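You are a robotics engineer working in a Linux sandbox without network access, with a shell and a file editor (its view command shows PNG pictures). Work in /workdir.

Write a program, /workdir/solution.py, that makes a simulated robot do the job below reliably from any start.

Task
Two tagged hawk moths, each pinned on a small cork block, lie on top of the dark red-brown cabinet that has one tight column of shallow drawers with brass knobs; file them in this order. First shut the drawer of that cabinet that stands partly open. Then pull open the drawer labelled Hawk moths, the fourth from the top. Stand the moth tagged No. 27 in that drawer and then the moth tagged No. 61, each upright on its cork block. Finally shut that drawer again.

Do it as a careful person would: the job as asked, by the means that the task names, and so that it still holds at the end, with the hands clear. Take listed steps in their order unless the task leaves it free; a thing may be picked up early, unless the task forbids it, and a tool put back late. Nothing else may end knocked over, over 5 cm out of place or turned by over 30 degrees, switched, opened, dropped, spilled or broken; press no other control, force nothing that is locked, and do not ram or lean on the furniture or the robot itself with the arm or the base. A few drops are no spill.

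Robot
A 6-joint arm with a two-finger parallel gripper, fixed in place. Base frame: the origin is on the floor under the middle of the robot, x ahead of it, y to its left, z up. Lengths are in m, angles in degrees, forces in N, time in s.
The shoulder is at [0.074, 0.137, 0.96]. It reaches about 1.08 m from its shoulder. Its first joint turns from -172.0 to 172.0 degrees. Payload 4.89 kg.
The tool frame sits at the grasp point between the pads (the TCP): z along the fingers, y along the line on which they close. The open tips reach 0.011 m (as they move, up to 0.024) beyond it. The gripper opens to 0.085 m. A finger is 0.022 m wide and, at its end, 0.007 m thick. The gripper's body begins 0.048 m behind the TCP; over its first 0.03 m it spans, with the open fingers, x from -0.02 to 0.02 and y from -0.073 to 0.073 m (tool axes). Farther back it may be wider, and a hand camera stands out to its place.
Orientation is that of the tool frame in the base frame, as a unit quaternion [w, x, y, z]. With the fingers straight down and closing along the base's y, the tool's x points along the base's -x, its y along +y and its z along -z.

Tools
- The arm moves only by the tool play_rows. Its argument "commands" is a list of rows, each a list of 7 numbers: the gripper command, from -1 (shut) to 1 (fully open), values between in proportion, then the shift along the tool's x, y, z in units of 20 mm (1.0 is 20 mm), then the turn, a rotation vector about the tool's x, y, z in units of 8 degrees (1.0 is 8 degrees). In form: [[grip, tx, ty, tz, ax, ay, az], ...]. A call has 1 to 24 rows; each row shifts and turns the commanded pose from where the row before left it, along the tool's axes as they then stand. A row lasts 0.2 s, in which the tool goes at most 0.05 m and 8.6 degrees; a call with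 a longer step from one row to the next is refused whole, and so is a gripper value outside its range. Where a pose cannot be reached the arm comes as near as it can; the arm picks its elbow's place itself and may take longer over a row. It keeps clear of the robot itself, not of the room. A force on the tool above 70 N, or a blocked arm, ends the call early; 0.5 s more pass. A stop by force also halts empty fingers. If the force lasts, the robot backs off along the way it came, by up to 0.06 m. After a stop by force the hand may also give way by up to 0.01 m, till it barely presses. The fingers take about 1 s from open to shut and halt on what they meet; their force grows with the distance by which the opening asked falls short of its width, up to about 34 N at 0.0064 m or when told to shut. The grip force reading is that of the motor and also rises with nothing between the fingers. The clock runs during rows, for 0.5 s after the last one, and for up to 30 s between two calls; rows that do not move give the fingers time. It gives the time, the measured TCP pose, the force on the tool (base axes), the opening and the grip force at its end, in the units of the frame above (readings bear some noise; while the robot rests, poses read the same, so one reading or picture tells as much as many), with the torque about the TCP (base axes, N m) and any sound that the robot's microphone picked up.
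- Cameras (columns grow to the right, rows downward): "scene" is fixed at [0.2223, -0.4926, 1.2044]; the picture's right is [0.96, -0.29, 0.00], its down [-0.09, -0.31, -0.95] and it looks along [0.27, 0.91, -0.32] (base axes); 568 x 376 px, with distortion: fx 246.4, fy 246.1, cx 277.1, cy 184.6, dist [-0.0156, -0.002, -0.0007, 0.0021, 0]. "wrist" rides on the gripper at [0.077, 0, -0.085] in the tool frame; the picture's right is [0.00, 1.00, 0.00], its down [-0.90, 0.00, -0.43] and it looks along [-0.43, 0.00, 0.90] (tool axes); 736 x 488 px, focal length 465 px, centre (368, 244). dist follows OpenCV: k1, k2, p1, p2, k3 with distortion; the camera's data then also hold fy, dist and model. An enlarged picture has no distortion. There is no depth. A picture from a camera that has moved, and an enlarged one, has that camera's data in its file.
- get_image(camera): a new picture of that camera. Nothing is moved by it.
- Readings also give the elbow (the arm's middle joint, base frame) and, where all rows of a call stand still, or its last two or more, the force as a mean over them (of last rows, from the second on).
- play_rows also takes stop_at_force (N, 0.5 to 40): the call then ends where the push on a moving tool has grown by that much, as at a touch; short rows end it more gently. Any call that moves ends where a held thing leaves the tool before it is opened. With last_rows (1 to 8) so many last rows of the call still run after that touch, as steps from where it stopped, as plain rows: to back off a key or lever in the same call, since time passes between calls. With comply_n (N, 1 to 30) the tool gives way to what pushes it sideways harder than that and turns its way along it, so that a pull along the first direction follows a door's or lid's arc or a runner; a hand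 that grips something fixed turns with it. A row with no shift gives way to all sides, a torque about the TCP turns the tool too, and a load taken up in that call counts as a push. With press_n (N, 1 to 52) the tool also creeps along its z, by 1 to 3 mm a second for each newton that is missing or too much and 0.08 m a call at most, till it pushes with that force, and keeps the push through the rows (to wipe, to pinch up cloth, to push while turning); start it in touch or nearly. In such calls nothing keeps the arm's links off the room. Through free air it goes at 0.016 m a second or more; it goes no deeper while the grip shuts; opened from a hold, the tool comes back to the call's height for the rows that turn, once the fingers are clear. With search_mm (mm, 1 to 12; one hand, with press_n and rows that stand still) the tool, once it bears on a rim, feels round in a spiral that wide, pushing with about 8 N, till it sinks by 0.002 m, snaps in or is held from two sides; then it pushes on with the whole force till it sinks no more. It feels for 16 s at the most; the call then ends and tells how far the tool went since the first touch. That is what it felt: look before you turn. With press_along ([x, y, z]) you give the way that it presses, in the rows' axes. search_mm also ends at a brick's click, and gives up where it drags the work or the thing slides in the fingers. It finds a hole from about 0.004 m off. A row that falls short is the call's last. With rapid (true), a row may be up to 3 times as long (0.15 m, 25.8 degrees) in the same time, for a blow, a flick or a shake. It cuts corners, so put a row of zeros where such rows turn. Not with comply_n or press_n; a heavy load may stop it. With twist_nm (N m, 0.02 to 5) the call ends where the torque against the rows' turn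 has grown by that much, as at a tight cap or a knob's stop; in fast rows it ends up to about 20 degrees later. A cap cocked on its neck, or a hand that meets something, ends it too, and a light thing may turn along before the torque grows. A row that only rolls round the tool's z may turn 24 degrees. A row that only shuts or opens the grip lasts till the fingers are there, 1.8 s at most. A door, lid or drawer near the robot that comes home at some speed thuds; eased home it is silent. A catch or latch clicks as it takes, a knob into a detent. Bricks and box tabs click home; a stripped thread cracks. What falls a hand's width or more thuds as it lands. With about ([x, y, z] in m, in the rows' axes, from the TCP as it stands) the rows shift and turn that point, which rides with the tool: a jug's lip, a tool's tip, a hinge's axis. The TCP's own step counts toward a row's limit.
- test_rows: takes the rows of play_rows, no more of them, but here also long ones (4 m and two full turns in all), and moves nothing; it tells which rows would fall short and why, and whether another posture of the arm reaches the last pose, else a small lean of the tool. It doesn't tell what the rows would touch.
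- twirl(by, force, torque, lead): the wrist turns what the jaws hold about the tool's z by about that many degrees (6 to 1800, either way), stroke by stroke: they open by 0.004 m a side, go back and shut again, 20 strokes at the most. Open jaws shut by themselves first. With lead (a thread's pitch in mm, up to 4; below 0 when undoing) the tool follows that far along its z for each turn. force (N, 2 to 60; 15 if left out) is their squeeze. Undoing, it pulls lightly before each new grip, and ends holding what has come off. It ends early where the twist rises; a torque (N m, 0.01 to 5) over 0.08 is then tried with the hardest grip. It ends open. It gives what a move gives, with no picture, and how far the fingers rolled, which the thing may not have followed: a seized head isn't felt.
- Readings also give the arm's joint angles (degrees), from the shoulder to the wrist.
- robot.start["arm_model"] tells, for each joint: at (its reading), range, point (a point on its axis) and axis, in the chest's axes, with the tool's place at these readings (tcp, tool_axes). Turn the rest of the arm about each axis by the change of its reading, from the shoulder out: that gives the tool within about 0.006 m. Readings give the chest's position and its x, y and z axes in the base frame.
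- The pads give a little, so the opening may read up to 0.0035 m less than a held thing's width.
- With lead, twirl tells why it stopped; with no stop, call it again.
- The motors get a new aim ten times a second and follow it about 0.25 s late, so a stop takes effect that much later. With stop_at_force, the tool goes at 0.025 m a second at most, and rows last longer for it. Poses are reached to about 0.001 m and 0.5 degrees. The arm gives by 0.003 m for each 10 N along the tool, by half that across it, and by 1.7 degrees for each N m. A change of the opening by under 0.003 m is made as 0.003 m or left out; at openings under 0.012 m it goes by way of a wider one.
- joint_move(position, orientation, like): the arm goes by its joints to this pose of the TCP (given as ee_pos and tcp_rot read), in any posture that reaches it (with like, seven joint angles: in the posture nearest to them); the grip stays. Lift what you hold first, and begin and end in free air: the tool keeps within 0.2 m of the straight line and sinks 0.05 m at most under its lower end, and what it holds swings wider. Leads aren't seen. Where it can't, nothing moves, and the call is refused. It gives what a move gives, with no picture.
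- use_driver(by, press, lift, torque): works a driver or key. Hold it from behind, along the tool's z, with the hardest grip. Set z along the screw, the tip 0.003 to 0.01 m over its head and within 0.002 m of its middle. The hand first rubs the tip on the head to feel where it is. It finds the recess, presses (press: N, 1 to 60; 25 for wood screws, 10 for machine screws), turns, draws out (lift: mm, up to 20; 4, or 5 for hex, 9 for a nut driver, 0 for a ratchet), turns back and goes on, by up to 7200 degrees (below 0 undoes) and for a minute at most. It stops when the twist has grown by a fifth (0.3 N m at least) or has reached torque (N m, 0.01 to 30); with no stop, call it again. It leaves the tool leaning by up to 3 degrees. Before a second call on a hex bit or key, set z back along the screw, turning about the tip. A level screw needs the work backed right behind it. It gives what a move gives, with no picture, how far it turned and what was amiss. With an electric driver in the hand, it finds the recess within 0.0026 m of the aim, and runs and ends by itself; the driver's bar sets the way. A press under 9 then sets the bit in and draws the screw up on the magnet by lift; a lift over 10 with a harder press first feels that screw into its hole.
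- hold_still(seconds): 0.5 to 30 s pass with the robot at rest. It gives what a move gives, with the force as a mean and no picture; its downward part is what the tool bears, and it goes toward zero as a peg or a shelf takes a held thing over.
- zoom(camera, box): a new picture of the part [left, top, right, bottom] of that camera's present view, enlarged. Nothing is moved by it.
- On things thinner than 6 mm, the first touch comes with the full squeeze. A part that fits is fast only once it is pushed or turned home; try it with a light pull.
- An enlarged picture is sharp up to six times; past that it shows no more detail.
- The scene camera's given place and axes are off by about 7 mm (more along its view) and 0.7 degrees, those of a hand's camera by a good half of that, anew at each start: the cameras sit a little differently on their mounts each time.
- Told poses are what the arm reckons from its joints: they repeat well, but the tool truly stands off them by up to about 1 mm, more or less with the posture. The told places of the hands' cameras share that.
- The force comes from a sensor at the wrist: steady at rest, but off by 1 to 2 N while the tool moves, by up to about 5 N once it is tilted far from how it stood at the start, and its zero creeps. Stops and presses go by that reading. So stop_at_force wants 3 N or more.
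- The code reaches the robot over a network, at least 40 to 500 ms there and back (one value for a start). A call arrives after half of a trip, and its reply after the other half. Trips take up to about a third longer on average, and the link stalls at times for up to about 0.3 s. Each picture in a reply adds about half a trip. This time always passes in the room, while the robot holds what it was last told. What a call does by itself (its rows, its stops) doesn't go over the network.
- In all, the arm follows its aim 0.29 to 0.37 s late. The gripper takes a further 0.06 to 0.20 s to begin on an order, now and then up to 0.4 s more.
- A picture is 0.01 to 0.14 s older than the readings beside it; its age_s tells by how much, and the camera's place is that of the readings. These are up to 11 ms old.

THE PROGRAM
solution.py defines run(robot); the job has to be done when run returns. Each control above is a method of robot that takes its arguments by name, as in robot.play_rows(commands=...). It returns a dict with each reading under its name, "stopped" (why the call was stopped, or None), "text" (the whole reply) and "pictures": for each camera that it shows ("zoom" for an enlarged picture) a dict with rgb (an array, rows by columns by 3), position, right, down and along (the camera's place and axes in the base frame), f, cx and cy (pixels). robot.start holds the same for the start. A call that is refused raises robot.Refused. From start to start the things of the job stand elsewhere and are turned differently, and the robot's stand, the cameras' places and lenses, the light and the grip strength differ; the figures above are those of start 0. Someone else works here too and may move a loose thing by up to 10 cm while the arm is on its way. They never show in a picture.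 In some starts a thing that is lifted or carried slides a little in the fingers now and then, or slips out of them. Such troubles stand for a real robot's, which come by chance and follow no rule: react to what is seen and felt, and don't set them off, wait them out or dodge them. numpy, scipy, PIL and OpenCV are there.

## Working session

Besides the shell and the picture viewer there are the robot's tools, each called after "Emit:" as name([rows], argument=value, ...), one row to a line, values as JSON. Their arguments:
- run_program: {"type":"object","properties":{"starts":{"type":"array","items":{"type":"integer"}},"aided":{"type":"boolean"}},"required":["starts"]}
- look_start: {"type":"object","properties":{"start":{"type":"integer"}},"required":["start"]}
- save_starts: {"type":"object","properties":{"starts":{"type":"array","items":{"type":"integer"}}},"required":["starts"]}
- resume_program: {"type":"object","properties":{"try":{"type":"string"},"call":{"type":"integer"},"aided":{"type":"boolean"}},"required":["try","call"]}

Start 0 reads:
t: 0.0
ee_pos: [0.6046, 0.0796, 1.1396]
tcp_rot: [0.0, 0.0, 1.0, 0.0]
ft_force: [0.0, 0.0, 0.0]
torque: [0.0, 0.0, 0.0]
finger_gap: 0.0851
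grip_force: 0.0
joint angles: [-5.8, 5.6, 0.0, 84.6, 90.3, 90.0, -5.8]
elbow: [0.1019, 0.003, 1.383]
chest position: [-0.0002, -0.0, 0.96]
chest axes: [[1.0, 0.0002, 0.0], [-0.0002, 1.0, 0.0], [0.0, 0.0, 1.0]]
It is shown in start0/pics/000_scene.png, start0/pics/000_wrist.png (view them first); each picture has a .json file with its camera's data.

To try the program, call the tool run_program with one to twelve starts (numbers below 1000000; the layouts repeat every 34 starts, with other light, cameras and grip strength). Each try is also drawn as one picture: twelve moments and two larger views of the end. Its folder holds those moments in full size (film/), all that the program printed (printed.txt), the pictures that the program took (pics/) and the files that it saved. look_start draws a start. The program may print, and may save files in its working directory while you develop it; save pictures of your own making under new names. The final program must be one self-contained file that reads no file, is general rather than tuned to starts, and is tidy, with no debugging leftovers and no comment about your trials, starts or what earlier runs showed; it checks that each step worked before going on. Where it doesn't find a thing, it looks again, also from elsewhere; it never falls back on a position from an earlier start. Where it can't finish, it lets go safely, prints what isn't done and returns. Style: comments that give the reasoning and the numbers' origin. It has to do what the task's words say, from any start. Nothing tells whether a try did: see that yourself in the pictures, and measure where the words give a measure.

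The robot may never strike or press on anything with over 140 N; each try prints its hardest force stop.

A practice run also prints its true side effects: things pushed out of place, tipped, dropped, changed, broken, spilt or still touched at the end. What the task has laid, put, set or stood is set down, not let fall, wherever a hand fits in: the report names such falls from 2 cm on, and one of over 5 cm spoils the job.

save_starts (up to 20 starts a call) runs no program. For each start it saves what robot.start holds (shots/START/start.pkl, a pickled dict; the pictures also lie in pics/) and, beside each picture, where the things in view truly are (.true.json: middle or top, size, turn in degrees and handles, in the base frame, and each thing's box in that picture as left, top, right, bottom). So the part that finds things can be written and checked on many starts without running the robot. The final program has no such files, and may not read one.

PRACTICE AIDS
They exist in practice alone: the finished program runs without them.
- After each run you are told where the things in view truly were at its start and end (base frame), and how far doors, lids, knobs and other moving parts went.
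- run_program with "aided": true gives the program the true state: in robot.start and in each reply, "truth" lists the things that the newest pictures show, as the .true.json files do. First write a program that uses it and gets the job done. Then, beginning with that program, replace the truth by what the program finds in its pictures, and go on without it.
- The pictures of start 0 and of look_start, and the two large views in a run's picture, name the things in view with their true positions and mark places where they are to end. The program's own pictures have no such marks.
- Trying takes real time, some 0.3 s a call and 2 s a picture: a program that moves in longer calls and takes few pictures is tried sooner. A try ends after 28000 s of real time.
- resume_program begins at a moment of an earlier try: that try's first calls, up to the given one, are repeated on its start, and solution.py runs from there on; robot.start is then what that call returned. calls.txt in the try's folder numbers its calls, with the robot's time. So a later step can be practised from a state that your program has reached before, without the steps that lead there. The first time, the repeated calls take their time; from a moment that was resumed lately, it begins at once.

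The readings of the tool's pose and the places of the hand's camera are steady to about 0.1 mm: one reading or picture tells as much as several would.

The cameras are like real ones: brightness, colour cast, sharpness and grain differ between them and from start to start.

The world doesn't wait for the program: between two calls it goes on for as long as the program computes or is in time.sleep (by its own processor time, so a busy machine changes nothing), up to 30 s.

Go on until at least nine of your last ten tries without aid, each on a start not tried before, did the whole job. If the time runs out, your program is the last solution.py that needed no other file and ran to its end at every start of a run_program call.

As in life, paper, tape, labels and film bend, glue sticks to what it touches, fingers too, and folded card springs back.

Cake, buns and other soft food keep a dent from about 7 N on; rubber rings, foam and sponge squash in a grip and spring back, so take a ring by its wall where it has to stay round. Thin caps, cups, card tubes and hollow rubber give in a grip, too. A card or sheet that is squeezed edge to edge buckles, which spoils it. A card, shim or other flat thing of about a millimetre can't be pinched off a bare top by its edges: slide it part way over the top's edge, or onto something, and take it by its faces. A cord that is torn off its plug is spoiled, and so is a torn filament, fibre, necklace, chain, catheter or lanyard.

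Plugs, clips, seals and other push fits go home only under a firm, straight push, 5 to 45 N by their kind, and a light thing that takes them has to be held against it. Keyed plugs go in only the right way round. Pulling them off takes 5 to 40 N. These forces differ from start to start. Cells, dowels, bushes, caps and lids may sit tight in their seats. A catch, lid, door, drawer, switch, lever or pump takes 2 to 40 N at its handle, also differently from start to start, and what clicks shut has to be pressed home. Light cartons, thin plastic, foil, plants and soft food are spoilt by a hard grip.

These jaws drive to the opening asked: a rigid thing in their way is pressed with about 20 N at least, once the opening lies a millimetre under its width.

```bash
cd /workdir && ls -laR . | head -50 && cat start0/pics/*.json && nproc && free -g && python3 -c "import sys, cv2, scipy, numpy; print(sys.version, cv2.__version__, scipy.__version__, numpy.__version__)"
```

```text
.:
total 16
drwxr-xr-x  4 agent agent 4096 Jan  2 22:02 .
drwxr-xr-x 22 root  root  4096 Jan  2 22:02 ..
drwxr-xr-x  2 agent agent 4096 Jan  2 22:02 pics
drwxr-xr-x  3 agent agent 4096 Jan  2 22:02 start0

./pics:
total 8
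drwxr-xr-x 2 agent agent 4096 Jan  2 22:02 .
drwxr-xr-x 4 agent agent 4096 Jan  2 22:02 ..

./start0:
total 12
drwxr-xr-x 3 agent agent 4096 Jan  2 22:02 .
drwxr-xr-x 4 agent agent 4096 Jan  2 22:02 ..
drwxr-xr-x 2 agent agent 4096 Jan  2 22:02 pics

./start0/pics:
total 856
drwxr-xr-x 2 agent agent   4096 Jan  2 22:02 .
drwxr-xr-x 3 agent agent   4096 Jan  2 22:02 ..
-rw-r--r-- 1 agent agent    278 Jan  1  1970 000_scene.json
-rw-r--r-- 1 agent agent 327372 Jan  1  1970 000_scene.png
-rw-r--r-- 1 agent agent    193 Jan  1  1970 000_wrist.json
-rw-r--r-- 1 agent agent 531379 Jan  1  1970 000_wrist.png
{"position": [0.2223, -0.4926, 1.2044], "right": [0.9569, -0.2903, 0.0], "down": [-0.0934, -0.3079, -0.9468], "along": [0.2749, 0.9061, -0.3217], "f": 246.4, "cx": 277.1, "cy": 184.6, "fy": 246.1, "dist": [-0.0156, -0.002, -0.0007, 0.0021, 0], "model": "radial", "age_s": 0.051}{"position": [0.5281, 0.0792, 1.2251], "right": [0.0004, 1.0, -0.0009], "down": [0.9025, -0.0, 0.4308], "along": [0.4308, -0.001, -0.9025], "f": 464.7, "cx": 368.0, "cy": 244.0, "age_s": 0.053}2
               total        used        free      shared  buff/cache   available
Mem:               3           0           3           0           0           3
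Swap:              0           0           0
3.13.15 (main, Aug  5 2026, 12:25:43) [GCC 15.3.0] 4.12.0 1.16.1 2.3.5
```

View /workdir/start0/pics/000_scene.png

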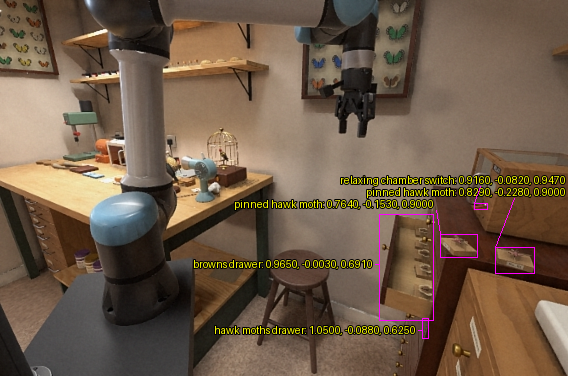

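View /workdir/start0/pics/000_wrist.png

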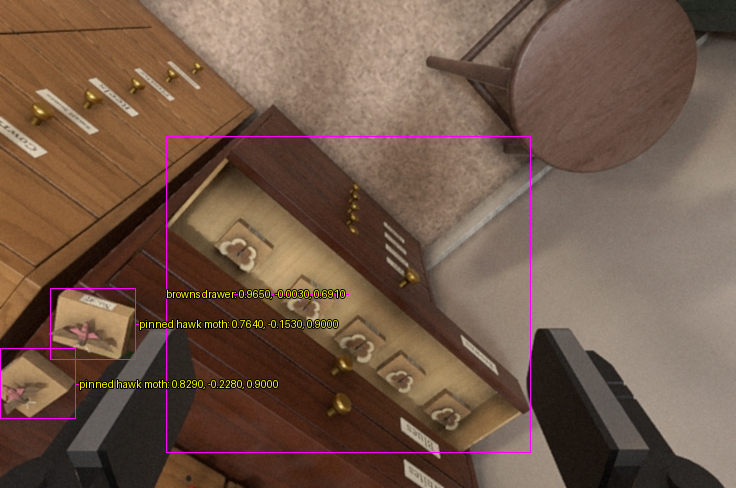

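Emit:
save_starts(starts=[0,1,2,3,4,5,6,7,8,9,10,11,12,13,14,15,16,17,18,19])

```text
shots/0: start.pkl, pics/000_scene.true.json, pics/000_wrist.true.json
shots/1: start.pkl, pics/000_scene.true.json, pics/000_wrist.true.json
shots/2: start.pkl, pics/000_scene.true.json, pics/000_wrist.true.json
shots/3: start.pkl, pics/000_scene.true.json, pics/000_wrist.true.json
shots/4: start.pkl, pics/000_scene.true.json, pics/000_wrist.true.json
shots/5: start.pkl, pics/000_scene.true.json, pics/000_wrist.true.json
shots/6: start.pkl, pics/000_scene.true.json, pics/000_wrist.true.json
shots/7: start.pkl, pics/000_scene.true.json, pics/000_wrist.true.json
shots/8: start.pkl, pics/000_scene.true.json, pics/000_wrist.true.json
shots/9: start.pkl, pics/000_scene.true.json, pics/000_wrist.true.json
shots/10: start.pkl, pics/000_scene.true.json, pics/000_wrist.true.json
shots/11: start.pkl, pics/000_scene.true.json, pics/000_wrist.true.json
shots/12: start.pkl, pics/000_scene.true.json, pics/000_wrist.true.json
shots/13: start.pkl, pics/000_scene.true.json, pics/000_wrist.true.json
shots/14: start.pkl, pics/000_scene.true.json, pics/000_wrist.true.json
shots/15: start.pkl, pics/000_scene.true.json, pics/000_wrist.true.json
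shots/16: start.pkl, pics/000_scene.true.json, pics/000_wrist.true.json
shots/17: start.pkl, pics/000_scene.true.json, pics/000_wrist.true.json
shots/18: start.pkl, pics/000_scene.true.json, pics/000_wrist.true.json
shots/19: start.pkl, pics/000_scene.true.json, pics/000_wrist.true.json
```

```bash
cd /workdir && ls -R shots/0 && cat shots/0/pics/*.true.json && python3 -c "
import pickle
d=pickle.load(open('shots/0/start.pkl','rb'))
for k,v in d.items():
    if k=='pictures':
        for c,p in v.items():
            print(c,{kk:(vv if kk!='rgb' else vv.shape) for kk,vv in p.items()})
    else: print(k,repr(v))
"; pip list 2>/dev/null
```

```text
shots/0:
pics
start.pkl

shots/0/pics:
000_scene.json
000_scene.png
000_scene.true.json
000_wrist.json
000_wrist.png
000_wrist.true.json
{"time_s": 0.0, "things": [{"name": "browns drawer", "centre": [0.965, -0.003, 0.691], "handles": [[0.824, 0.138, 0.707]], "moves": "slides", "axis": [-0.71, 0.71, 0.0], "now": 0.12, "shut_open": [0.0, 0.346], "box": [379, 214, 433, 320]}, {"name": "hawk moths drawer", "centre": [1.05, -0.088, 0.625], "handles": [[0.908, 0.053, 0.641]], "moves": "slides", "axis": [-0.71, 0.71, 0.0], "now": 0.0, "shut_open": [0.0, 0.346], "box": [422, 318, 428, 338]}, {"name": "pinned hawk moth", "centre": [0.764, -0.153, 0.9], "size": [0.056, 0.048, 0.024], "yaw": -112.0, "tilt": 0, "foot_top_z": [0.888, 0.912], "box": [440, 234, 477, 257]}, {"name": "pinned hawk moth", "centre": [0.829, -0.228, 0.9], "size": [0.056, 0.048, 0.024], "yaw": -54.0, "tilt": 0, "foot_top_z": [0.888, 0.912], "box": [495, 247, 534, 273]}, {"name": "relaxing chamber switch", "centre": [0.916, -0.082, 0.947], "handles": [[0.912, -0.077, 0.944]], "moves": "turns", "axis": [0.71, 0.71, 0.0], "pivot": [0.926, -0.091, 0.953], "now": -0.0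, "shut_open": [0.0, 50.0], "box": [474, 203, 487, 209]}]}{"time_s": 0.0, "things": [{"name": "browns drawer", "centre": [0.965, -0.003, 0.691], "handles": [[0.824, 0.138, 0.707]], "moves": "slides", "axis": [-0.71, 0.71, 0.0], "now": 0.12, "shut_open": [0.0, 0.346], "box": [166, 136, 530, 452]}, {"name": "hawk moths drawer", "centre": [1.05, -0.088, 0.625], "handles": [[0.908, 0.053, 0.641]], "moves": "slides", "axis": [-0.71, 0.71, 0.0], "now": 0.0, "shut_open": [0.0, 0.346]}, {"name": "pinned hawk moth", "centre": [0.764, -0.153, 0.9], "size": [0.056, 0.048, 0.024], "yaw": -112.0, "tilt": 0, "foot_top_z": [0.888, 0.912], "box": [50, 288, 135, 359]}, {"name": "pinned hawk moth", "centre": [0.829, -0.228, 0.9], "size": [0.056, 0.048, 0.024], "yaw": -54.0, "tilt": 0, "foot_top_z": [0.888, 0.912], "box": [0, 348, 75, 418]}, {"name": "relaxing chamber switch", "centre": [0.916, -0.082, 0.947], "handles": [[0.912, -0.077, 0.944]], "moves": "turns", "axis": [0.71, 0.71, 0.0], "pivot": [0.926, -0.091, 0.953], "now": -0.0, "shut_open": [0.0, 50.0]}]}stopped None
text 't: 0.0\nee_pos: [0.6046, 0.0796, 1.1396]\ntcp_rot: [0.0, 0.0, 1.0, 0.0]\nft_force: [0.0, 0.0, 0.0]\ntorque: [0.0, 0.0, 0.0]\nfinger_gap: 0.0851\ngrip_force: 0.0\njoint angles: [-5.8, 5.6, 0.0, 84.6, 90.3, 90.0, -5.8]\nelbow: [0.1019, 0.003, 1.383]\nchest position: [-0.0002, -0.0, 0.96]\nchest axes: [[1.0, 0.0002, 0.0], [-0.0002, 1.0, 0.0], [0.0, 0.0, 1.0]]'
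t 0.0
ee_pos [0.6046, 0.0796, 1.1396]
tcp_rot [0.0, 0.0, 1.0, 0.0]
ft_force [0.0, 0.0, 0.0]
torque [0.0, 0.0, 0.0]
finger_gap 0.0851
grip_force 0.0
joint angles [-5.8, 5.6, 0.0, 84.6, 90.3, 90.0, -5.8]
elbow [0.1019, 0.003, 1.383]
chest position [-0.0002, -0.0, 0.96]
chest axes [[1.0, 0.0002, 0.0], [-0.0002, 1.0, 0.0], [0.0, 0.0, 1.0]]
scene {'position': array([ 0.2223, -0.4926,  1.2044]), 'right': array([ 0.9569, -0.2903,  0.    ]), 'down': array([-0.0934, -0.3079, -0.9468]), 'along': array([ 0.2749,  0.9061, -0.3217]), 'f': 246.4, 'cx': 277.1, 'cy': 184.6, 'fy': 246.1, 'dist': array([-0.0156, -0.002 , -0.0007,  0.0021,  0.    ]), 'model': 'radial', 'age_s': 0.051, 'rgb': (376, 568, 3)}
wrist {'position': array([0.5281, 0.0792, 1.2251]), 'right': array([ 4.e-04,  1.e+00, -9.e-04]), 'down': array([ 0.9025, -0.    ,  0.4308]), 'along': array([ 0.4308, -0.001 , -0.9025]), 'f': 464.7, 'cx': 368.0, 'cy': 244.0, 'age_s': 0.053, 'rgb': (488, 736, 3)}
arm_model {'at': [-5.79, 5.61, 0.0, 84.6, 90.26, 89.98, -5.82], 'range': [[-170.0, 170.0], [-95.0, 112.0], [0.0, 0.0], [2.0, 164.0], [-66.0, 273.0], [-170.0, 170.0], [-175.0, 175.0]], 'point': [[0.06, 0.0, 0.0], [0.0739, 0.1373, 0.0], [0.0739, 0.1373, 0.0], [0.1021, 0.0028, 0.423], [0.4921, -0.0368, 0.4215], [0.5049, 0.0896, 0.4215], [0.6045, 0.0795, 0.3216]], 'axis': [[0.0, 0.0, 1.0], [0.1008, 0.9949, 0.0], [0.0, 0.0, 0.0], [0.1008, 0.9949, 0.0], [-0.1008, -0.9949, 0.0], [-0.9949, 0.1008, -0.0008], [0.0009, 0.0003, -1.0]], 'slides': [False, False, False, False, False, False, False], 'tcp': [0.6046, 0.0796, 0.1795], 'tool_axes': [[-1.0, -0.0005, -0.0009], [-0.0005, 1.0, 0.0003], [0.0009, 0.0003, -1.0]]}
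```

Emit:
save_starts(starts=[20,21,22,23,24,25,26,27,28,29,30,31,32,33])

```text
shots/20: start.pkl, pics/000_scene.true.json, pics/000_wrist.true.json
shots/21: start.pkl, pics/000_scene.true.json, pics/000_wrist.true.json
shots/22: start.pkl, pics/000_scene.true.json, pics/000_wrist.true.json
shots/23: start.pkl, pics/000_scene.true.json, pics/000_wrist.true.json
shots/24: start.pkl, pics/000_scene.true.json, pics/000_wrist.true.json
shots/25: start.pkl, pics/000_scene.true.json, pics/000_wrist.true.json
shots/26: start.pkl, pics/000_scene.true.json, pics/000_wrist.true.json
shots/27: start.pkl, pics/000_scene.true.json, pics/000_wrist.true.json
shots/28: start.pkl, pics/000_scene.true.json, pics/000_wrist.true.json
shots/29: start.pkl, pics/000_scene.true.json, pics/000_wrist.true.json
shots/30: start.pkl, pics/000_scene.true.json, pics/000_wrist.true.json
shots/31: start.pkl, pics/000_scene.true.json, pics/000_wrist.true.json
shots/32: start.pkl, pics/000_scene.true.json, pics/000_wrist.true.json
shots/33: start.pkl, pics/000_scene.true.json, pics/000_wrist.true.json
```

```bash
cd /workdir && cat > dev/mont.py <<'E'
import pickle, numpy as np, cv2
for cam,(cols,per) in {'scene':(3,12),'wrist':(3,9)}.items():
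    ims=[]
    for s in range(34):
        d=pickle.load(open(f'shots/{s}/start.pkl','rb'))
        im=d['pictures'][cam]['rgb'][:,:,::-1].copy()
        if cam=='wrist': im=cv2.resize(im,(600,398),interpolation=cv2.INTER_AREA)
        cv2.putText(im,str(s),(5,25),0,0.9,(0,255,255),2)
        ims.append(im)
    for k in range(0,34,per):
        g=ims[k:k+per]
        while len(g)%cols: g.append(np.zeros_like(g[0]))
        cv2.imwrite(f'dev/m_{cam}_{k//per}.png',np.vstack([np.hstack(g[i:i+cols]) for i in range(0,len(g),cols)]))
E
python3 dev/mont.py; ls dev
```

```text
m_scene_0.png
m_scene_1.png
m_scene_2.png
m_wrist_0.png
m_wrist_1.png
m_wrist_2.png
m_wrist_3.png
mont.py
summ.py
```

View /workdir/dev/m_scene_0.png

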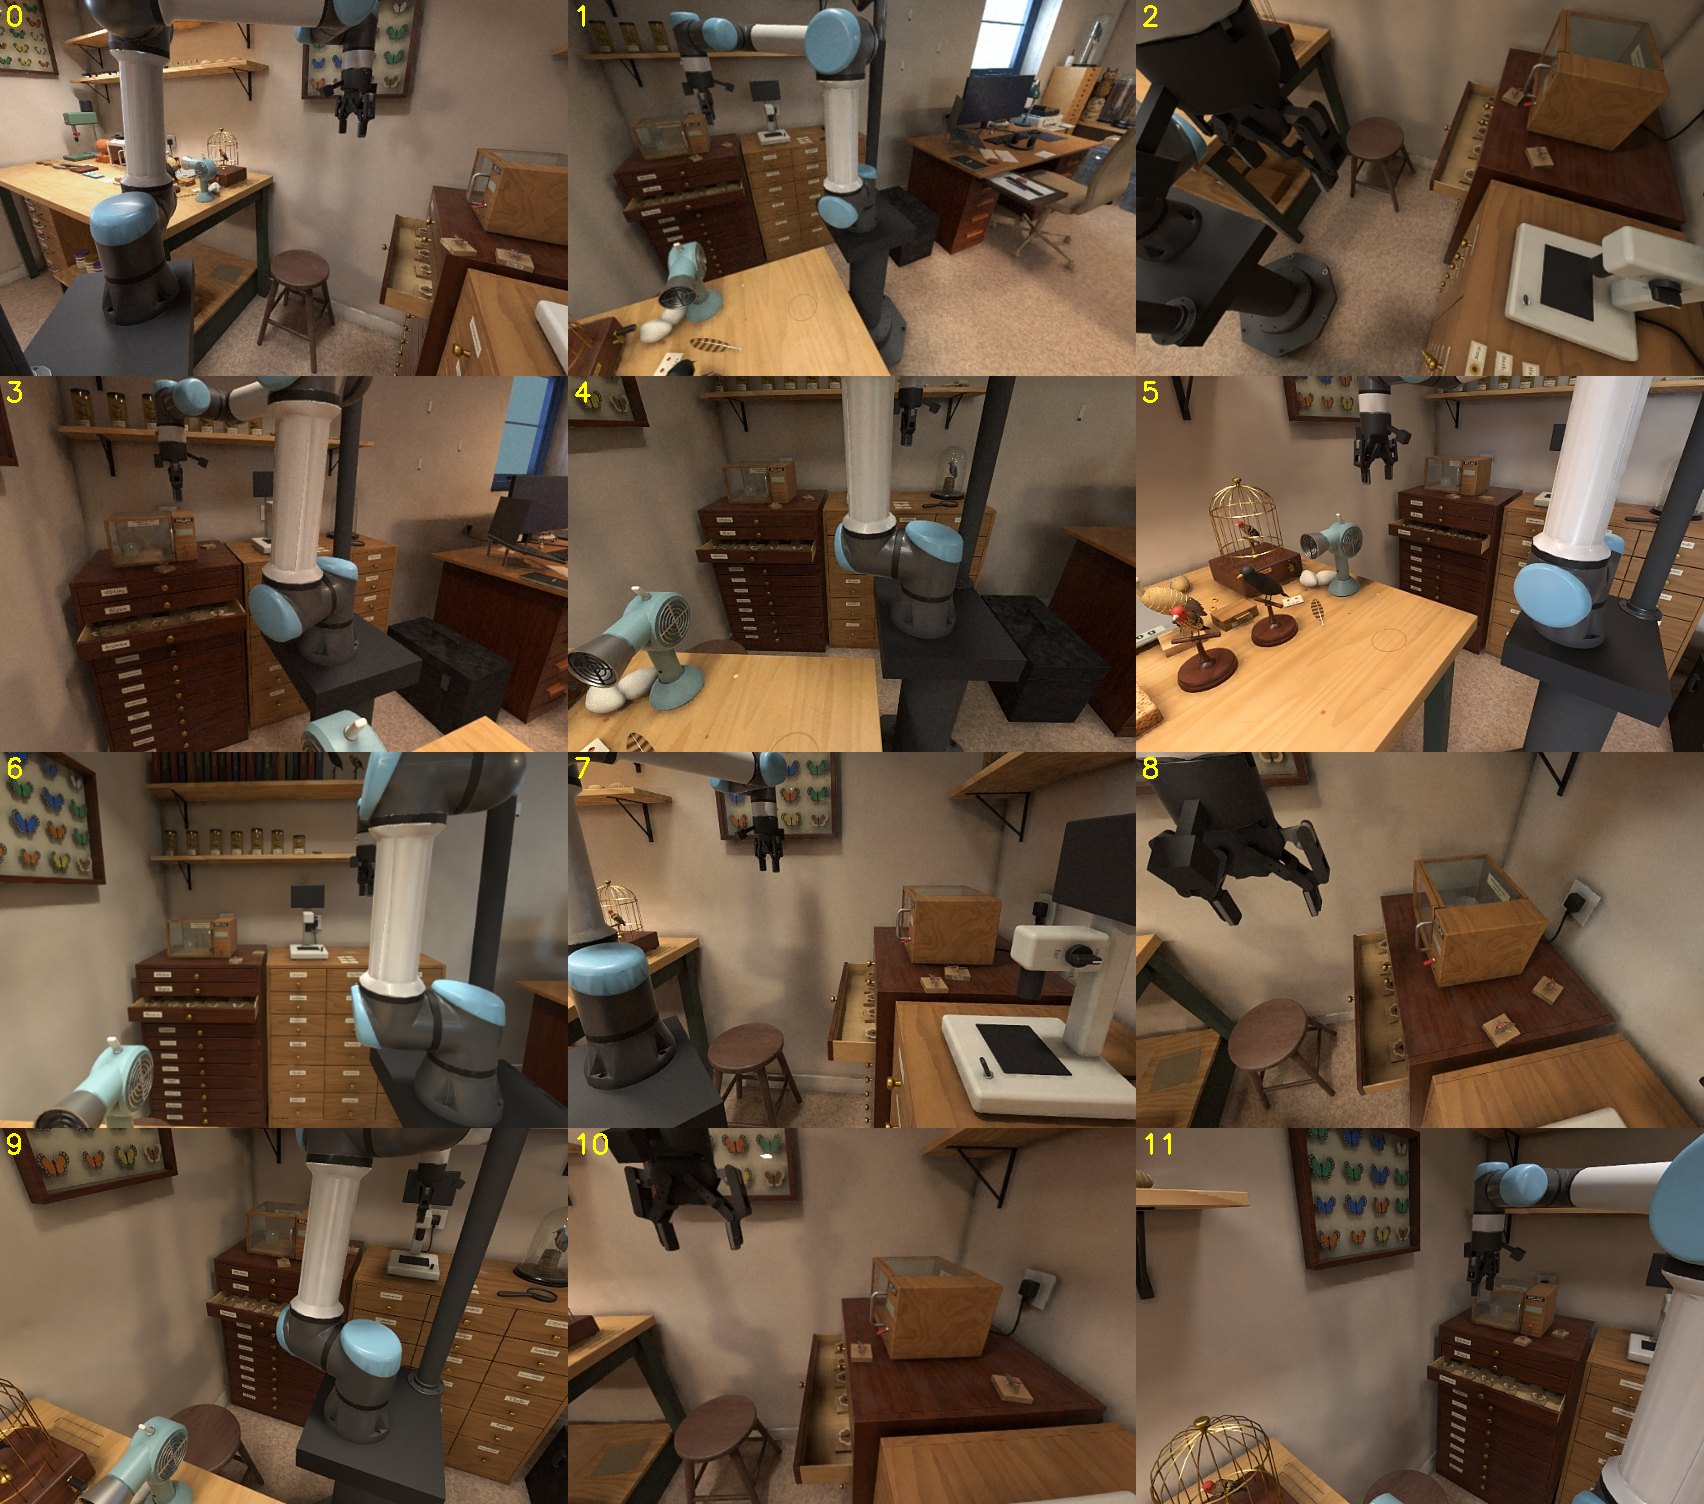

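View /workdir/dev/m_scene_1.png

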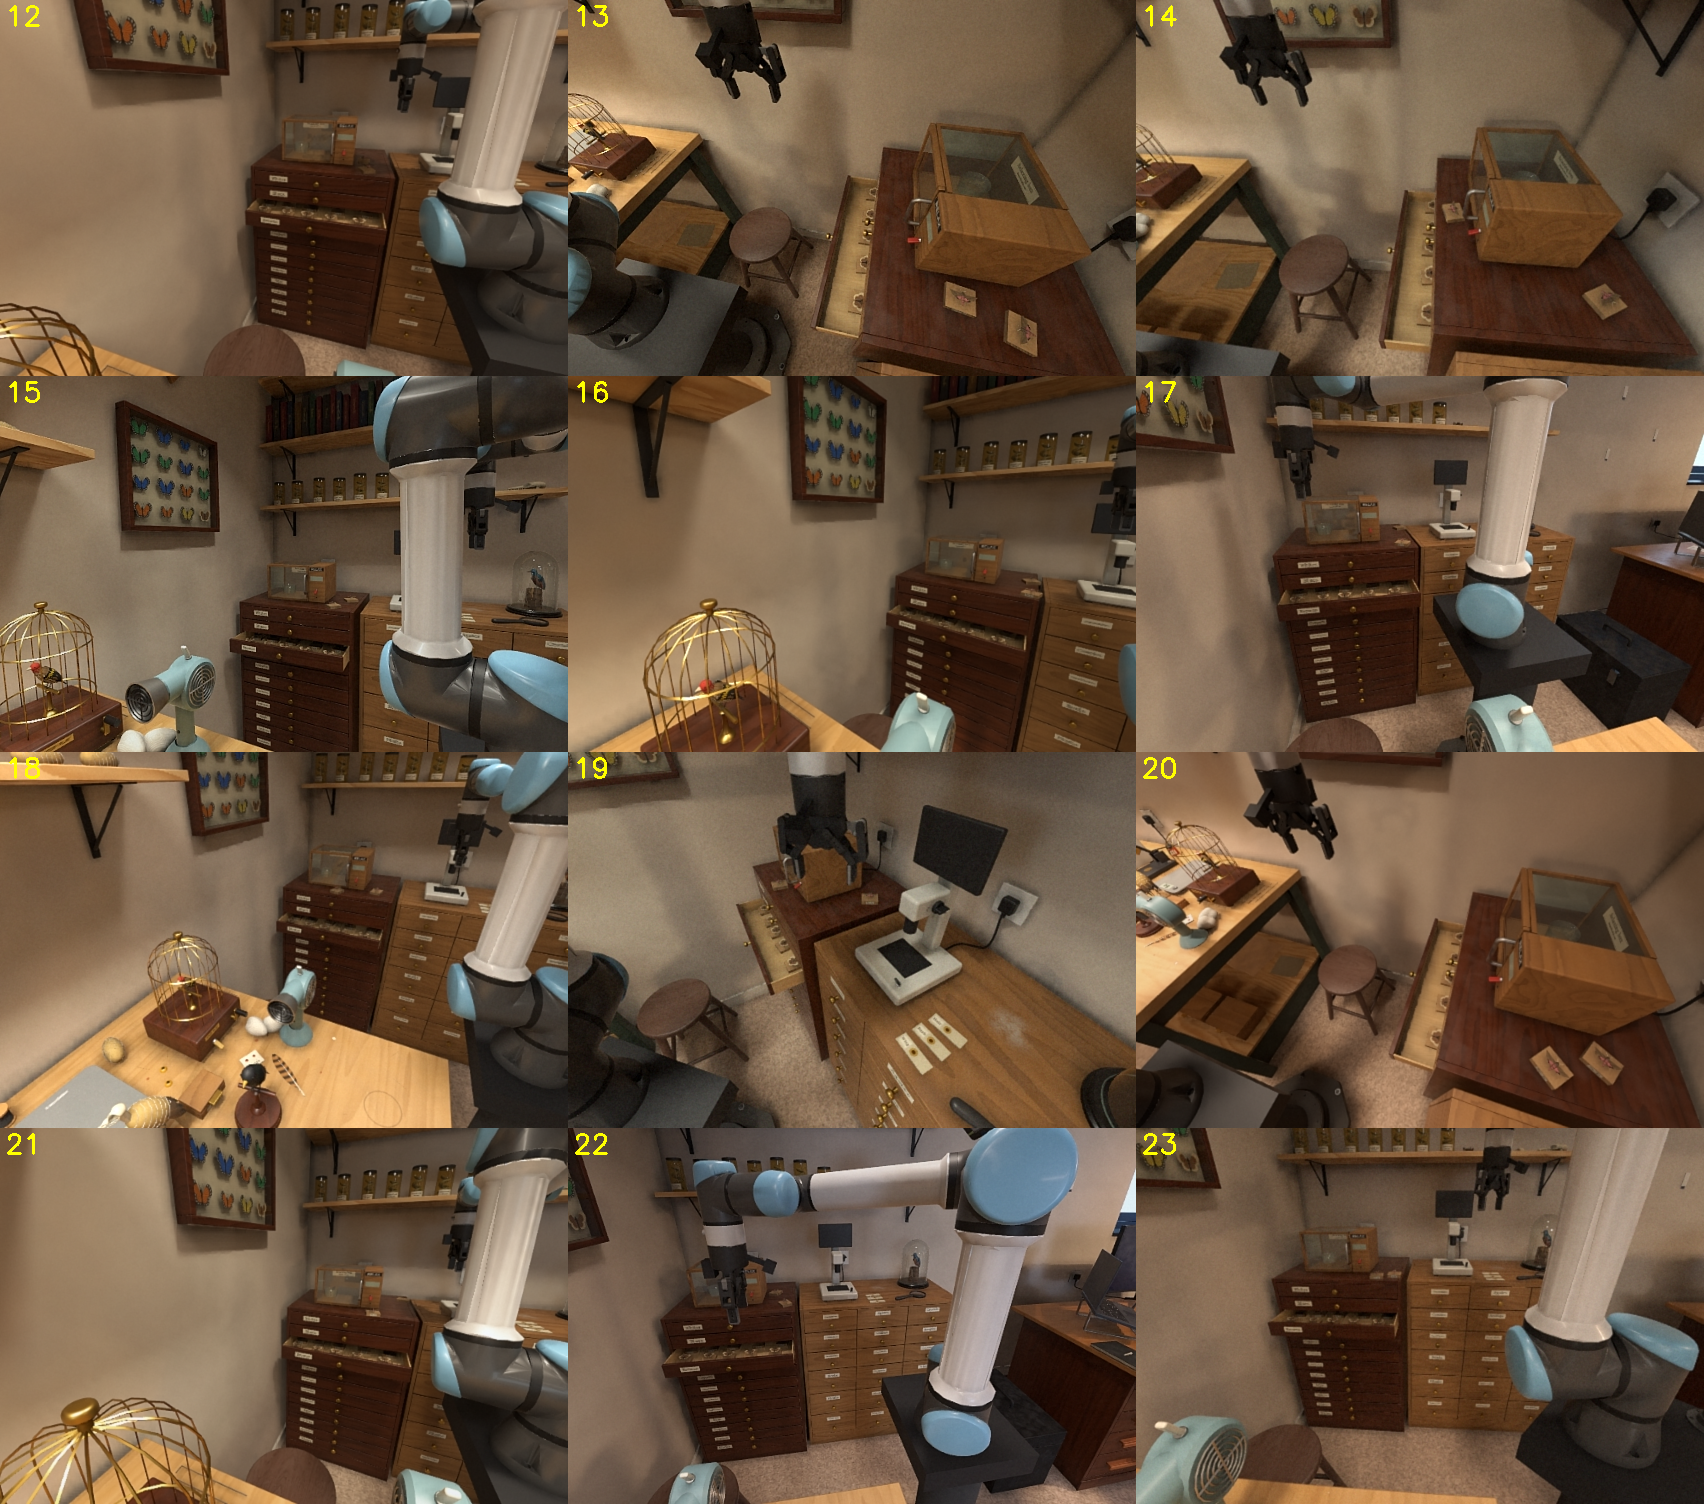

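View /workdir/dev/m_scene_2.png

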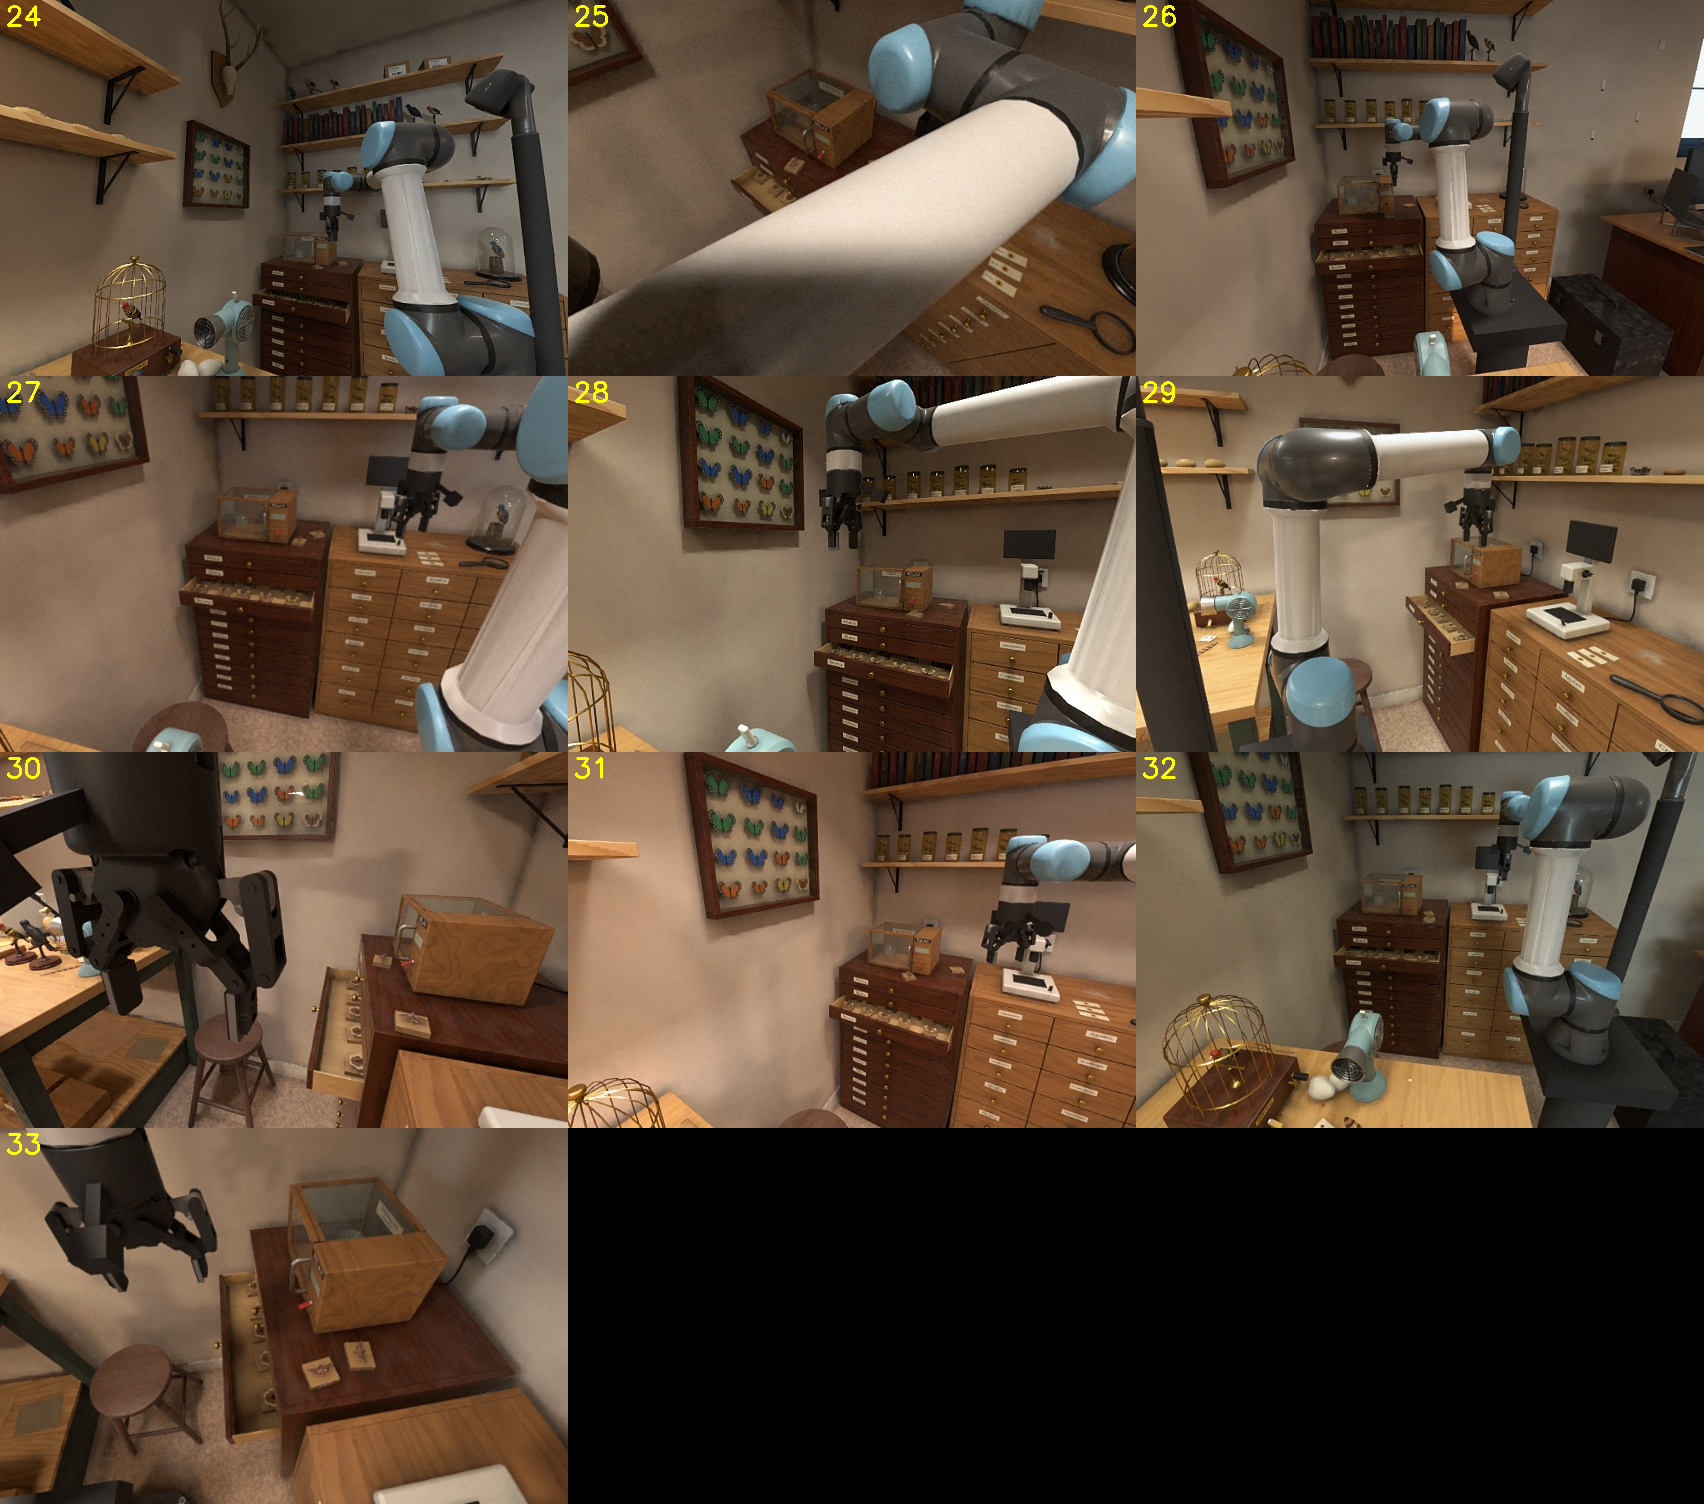

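View /workdir/dev/m_wrist_0.png

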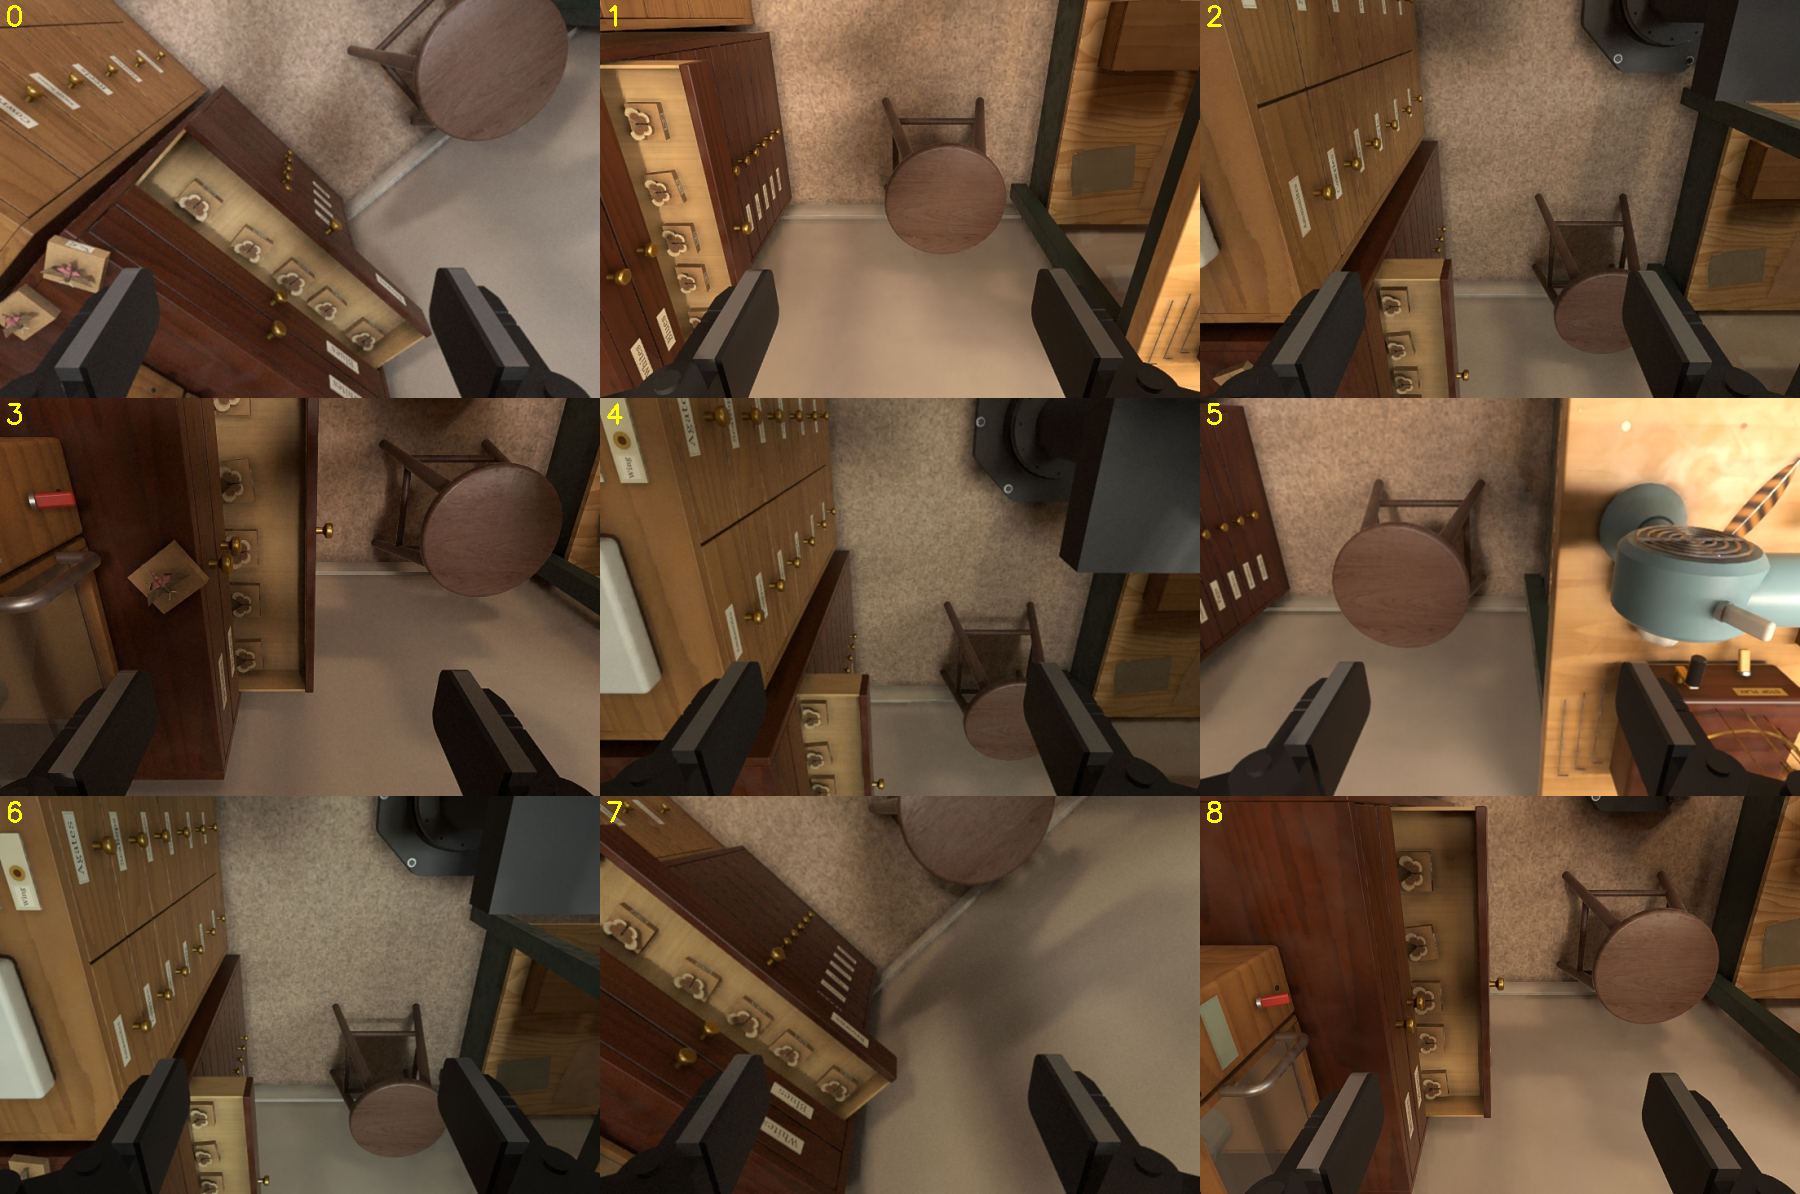

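```bash
cd /workdir && cat > dev/base.py <<'E'
import time, pickle, json
import numpy as np, cv2
from scipy.spatial.transform import Rotation as Rot
UP=np.array([0,0,1.0])
def unit(v):
    v=np.asarray(v,float); return v/np.linalg.norm(v)
def quat_to_R(q): return Rot.from_quat([q[1],q[2],q[3],q[0]]).as_matrix()
def R_to_quat(R):
    x,y,z,w=Rot.from_matrix(R).as_quat(); return [float(w),float(x),float(y),float(z)]
CAM_P=np.array([0.077,0,-0.085])
CAM_R=np.column_stack([[0,1,0],unit([-0.9025,0,-0.4308]),unit([-0.4308,0,0.9025])])
def frame(z,xh):
    z=unit(z); x=unit(np.asarray(xh,float)-z*np.dot(xh,z)); return np.column_stack([x,np.cross(z,x),z])
def look(eye,at,downh):
    a=unit(np.asarray(at)-eye); d=unit(downh-a*np.dot(downh,a)); r=np.cross(d,a)
    R=np.column_stack([r,d,a])@CAM_R.T
    return eye-R@CAM_P,R
class Arm:
    def __init__(s,robot):
        s.r=robot; s.last=robot.start; s.grip=1.0; s.k=0
    @property
    def p(s): return np.array(s.last['ee_pos'])
    @property
    def R(s): return quat_to_R(s.last['tcp_rot'])
    def rows(s,p,R,step=0.04,turn=7.5,grip=None):
        p0,R0=s.p,s.R
        rv=Rot.from_matrix(R0.T@R).as_rotvec()
        n=max(1,int(np.ceil(max(np.linalg.norm(p-p0)/step,np.degrees(np.linalg.norm(rv))/turn))))
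        out=[]
        for i in range(n):
            Ri=R0@Rot.from_rotvec(rv*i/n).as_matrix()
            out.append([s.grip]+list(Ri.T@(p-p0)/n/0.02)+list(np.degrees(rv)/n/8))
        return [[float(v) for v in r] for r in out]
    def go(s,p,R=None,step=0.04,turn=7.5,**kw):
        R=s.R if R is None else R
        rows=s.rows(np.asarray(p,float),R,step,turn)
        for i in range(0,len(rows),24):
            s.last=s.r.play_rows(commands=rows[i:i+24],**kw)
            if s.last['stopped']: break
        print('go t',s.last['t'],'err mm',np.round((s.p-p)*1000,1),'deg',round(np.degrees(Rot.from_matrix(s.R.T@R).magnitude()),2),'stop',s.last['stopped'],'F',s.last['ft_force'],'q',s.last['joint angles'],list(s.last.get('pictures',{})))
        return s.last
    def set_grip(s,g):
        s.grip=float(g); s.last=s.r.play_rows(commands=[[s.grip,0,0,0,0,0,0]])
        print('grip',g,s.last['finger_gap'],s.last['grip_force'],s.last['t'])
    def save(s,rep,name):
        pickle.dump(dict(rep),open(name+'.pkl','wb'))
E
cat > dev/e1.py <<'E'
def run(robot):
    a=Arm(robot)
    T=robot.start['truth']
    print(type(T), T if not isinstance(T,list) else T[:2])
    things=T if isinstance(T,list) else T['things']
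    b=[t for t in things if t['name']=='browns drawer'][0]
    n=unit(b['axis']); u=np.cross(n,UP)
    o=np.array(b['handles'][0])-n*b['now']; o[2]=0
    W=lambda a_,b_,c_: o+u*a_+n*b_+UP*c_
    print('o',o,'u',u,'n',n)
    print(robot.test_rows(commands=[[1,0,0,1,0,0,0]]))
    for i,(eye,at) in enumerate([((-0.1,0.42,1.1),(0,0,0.75)),((-0.05,0.40,0.85),(0,0,0.7)),((-0.1,0.2,1.2),(-0.1,-0.12,0.89)),((-0.15,-0.0,1.22),(-0.15,-0.15,0.89))]):
        p,R=look(W(*eye),W(*at),UP-n*0.5)
        r=a.go(p,R)
        if i==0: print(r['text']); print([k for k in r])
        r=robot.get_image(camera='wrist'); a.save(r,f'v{i}')
        if i==0: print(r['text']); print([k for k in r])
        print(r.get('truth'))
    r=robot.zoom(camera='wrist',box=[268,144,468,344]); print(r['text']); a.save(r,'z')
    print({k:(v if k!='rgb' else v.shape) for k,v in r['pictures']['zoom'].items()})
E
cat dev/base.py dev/e1.py > solution.py
```

```text
(no output)
```

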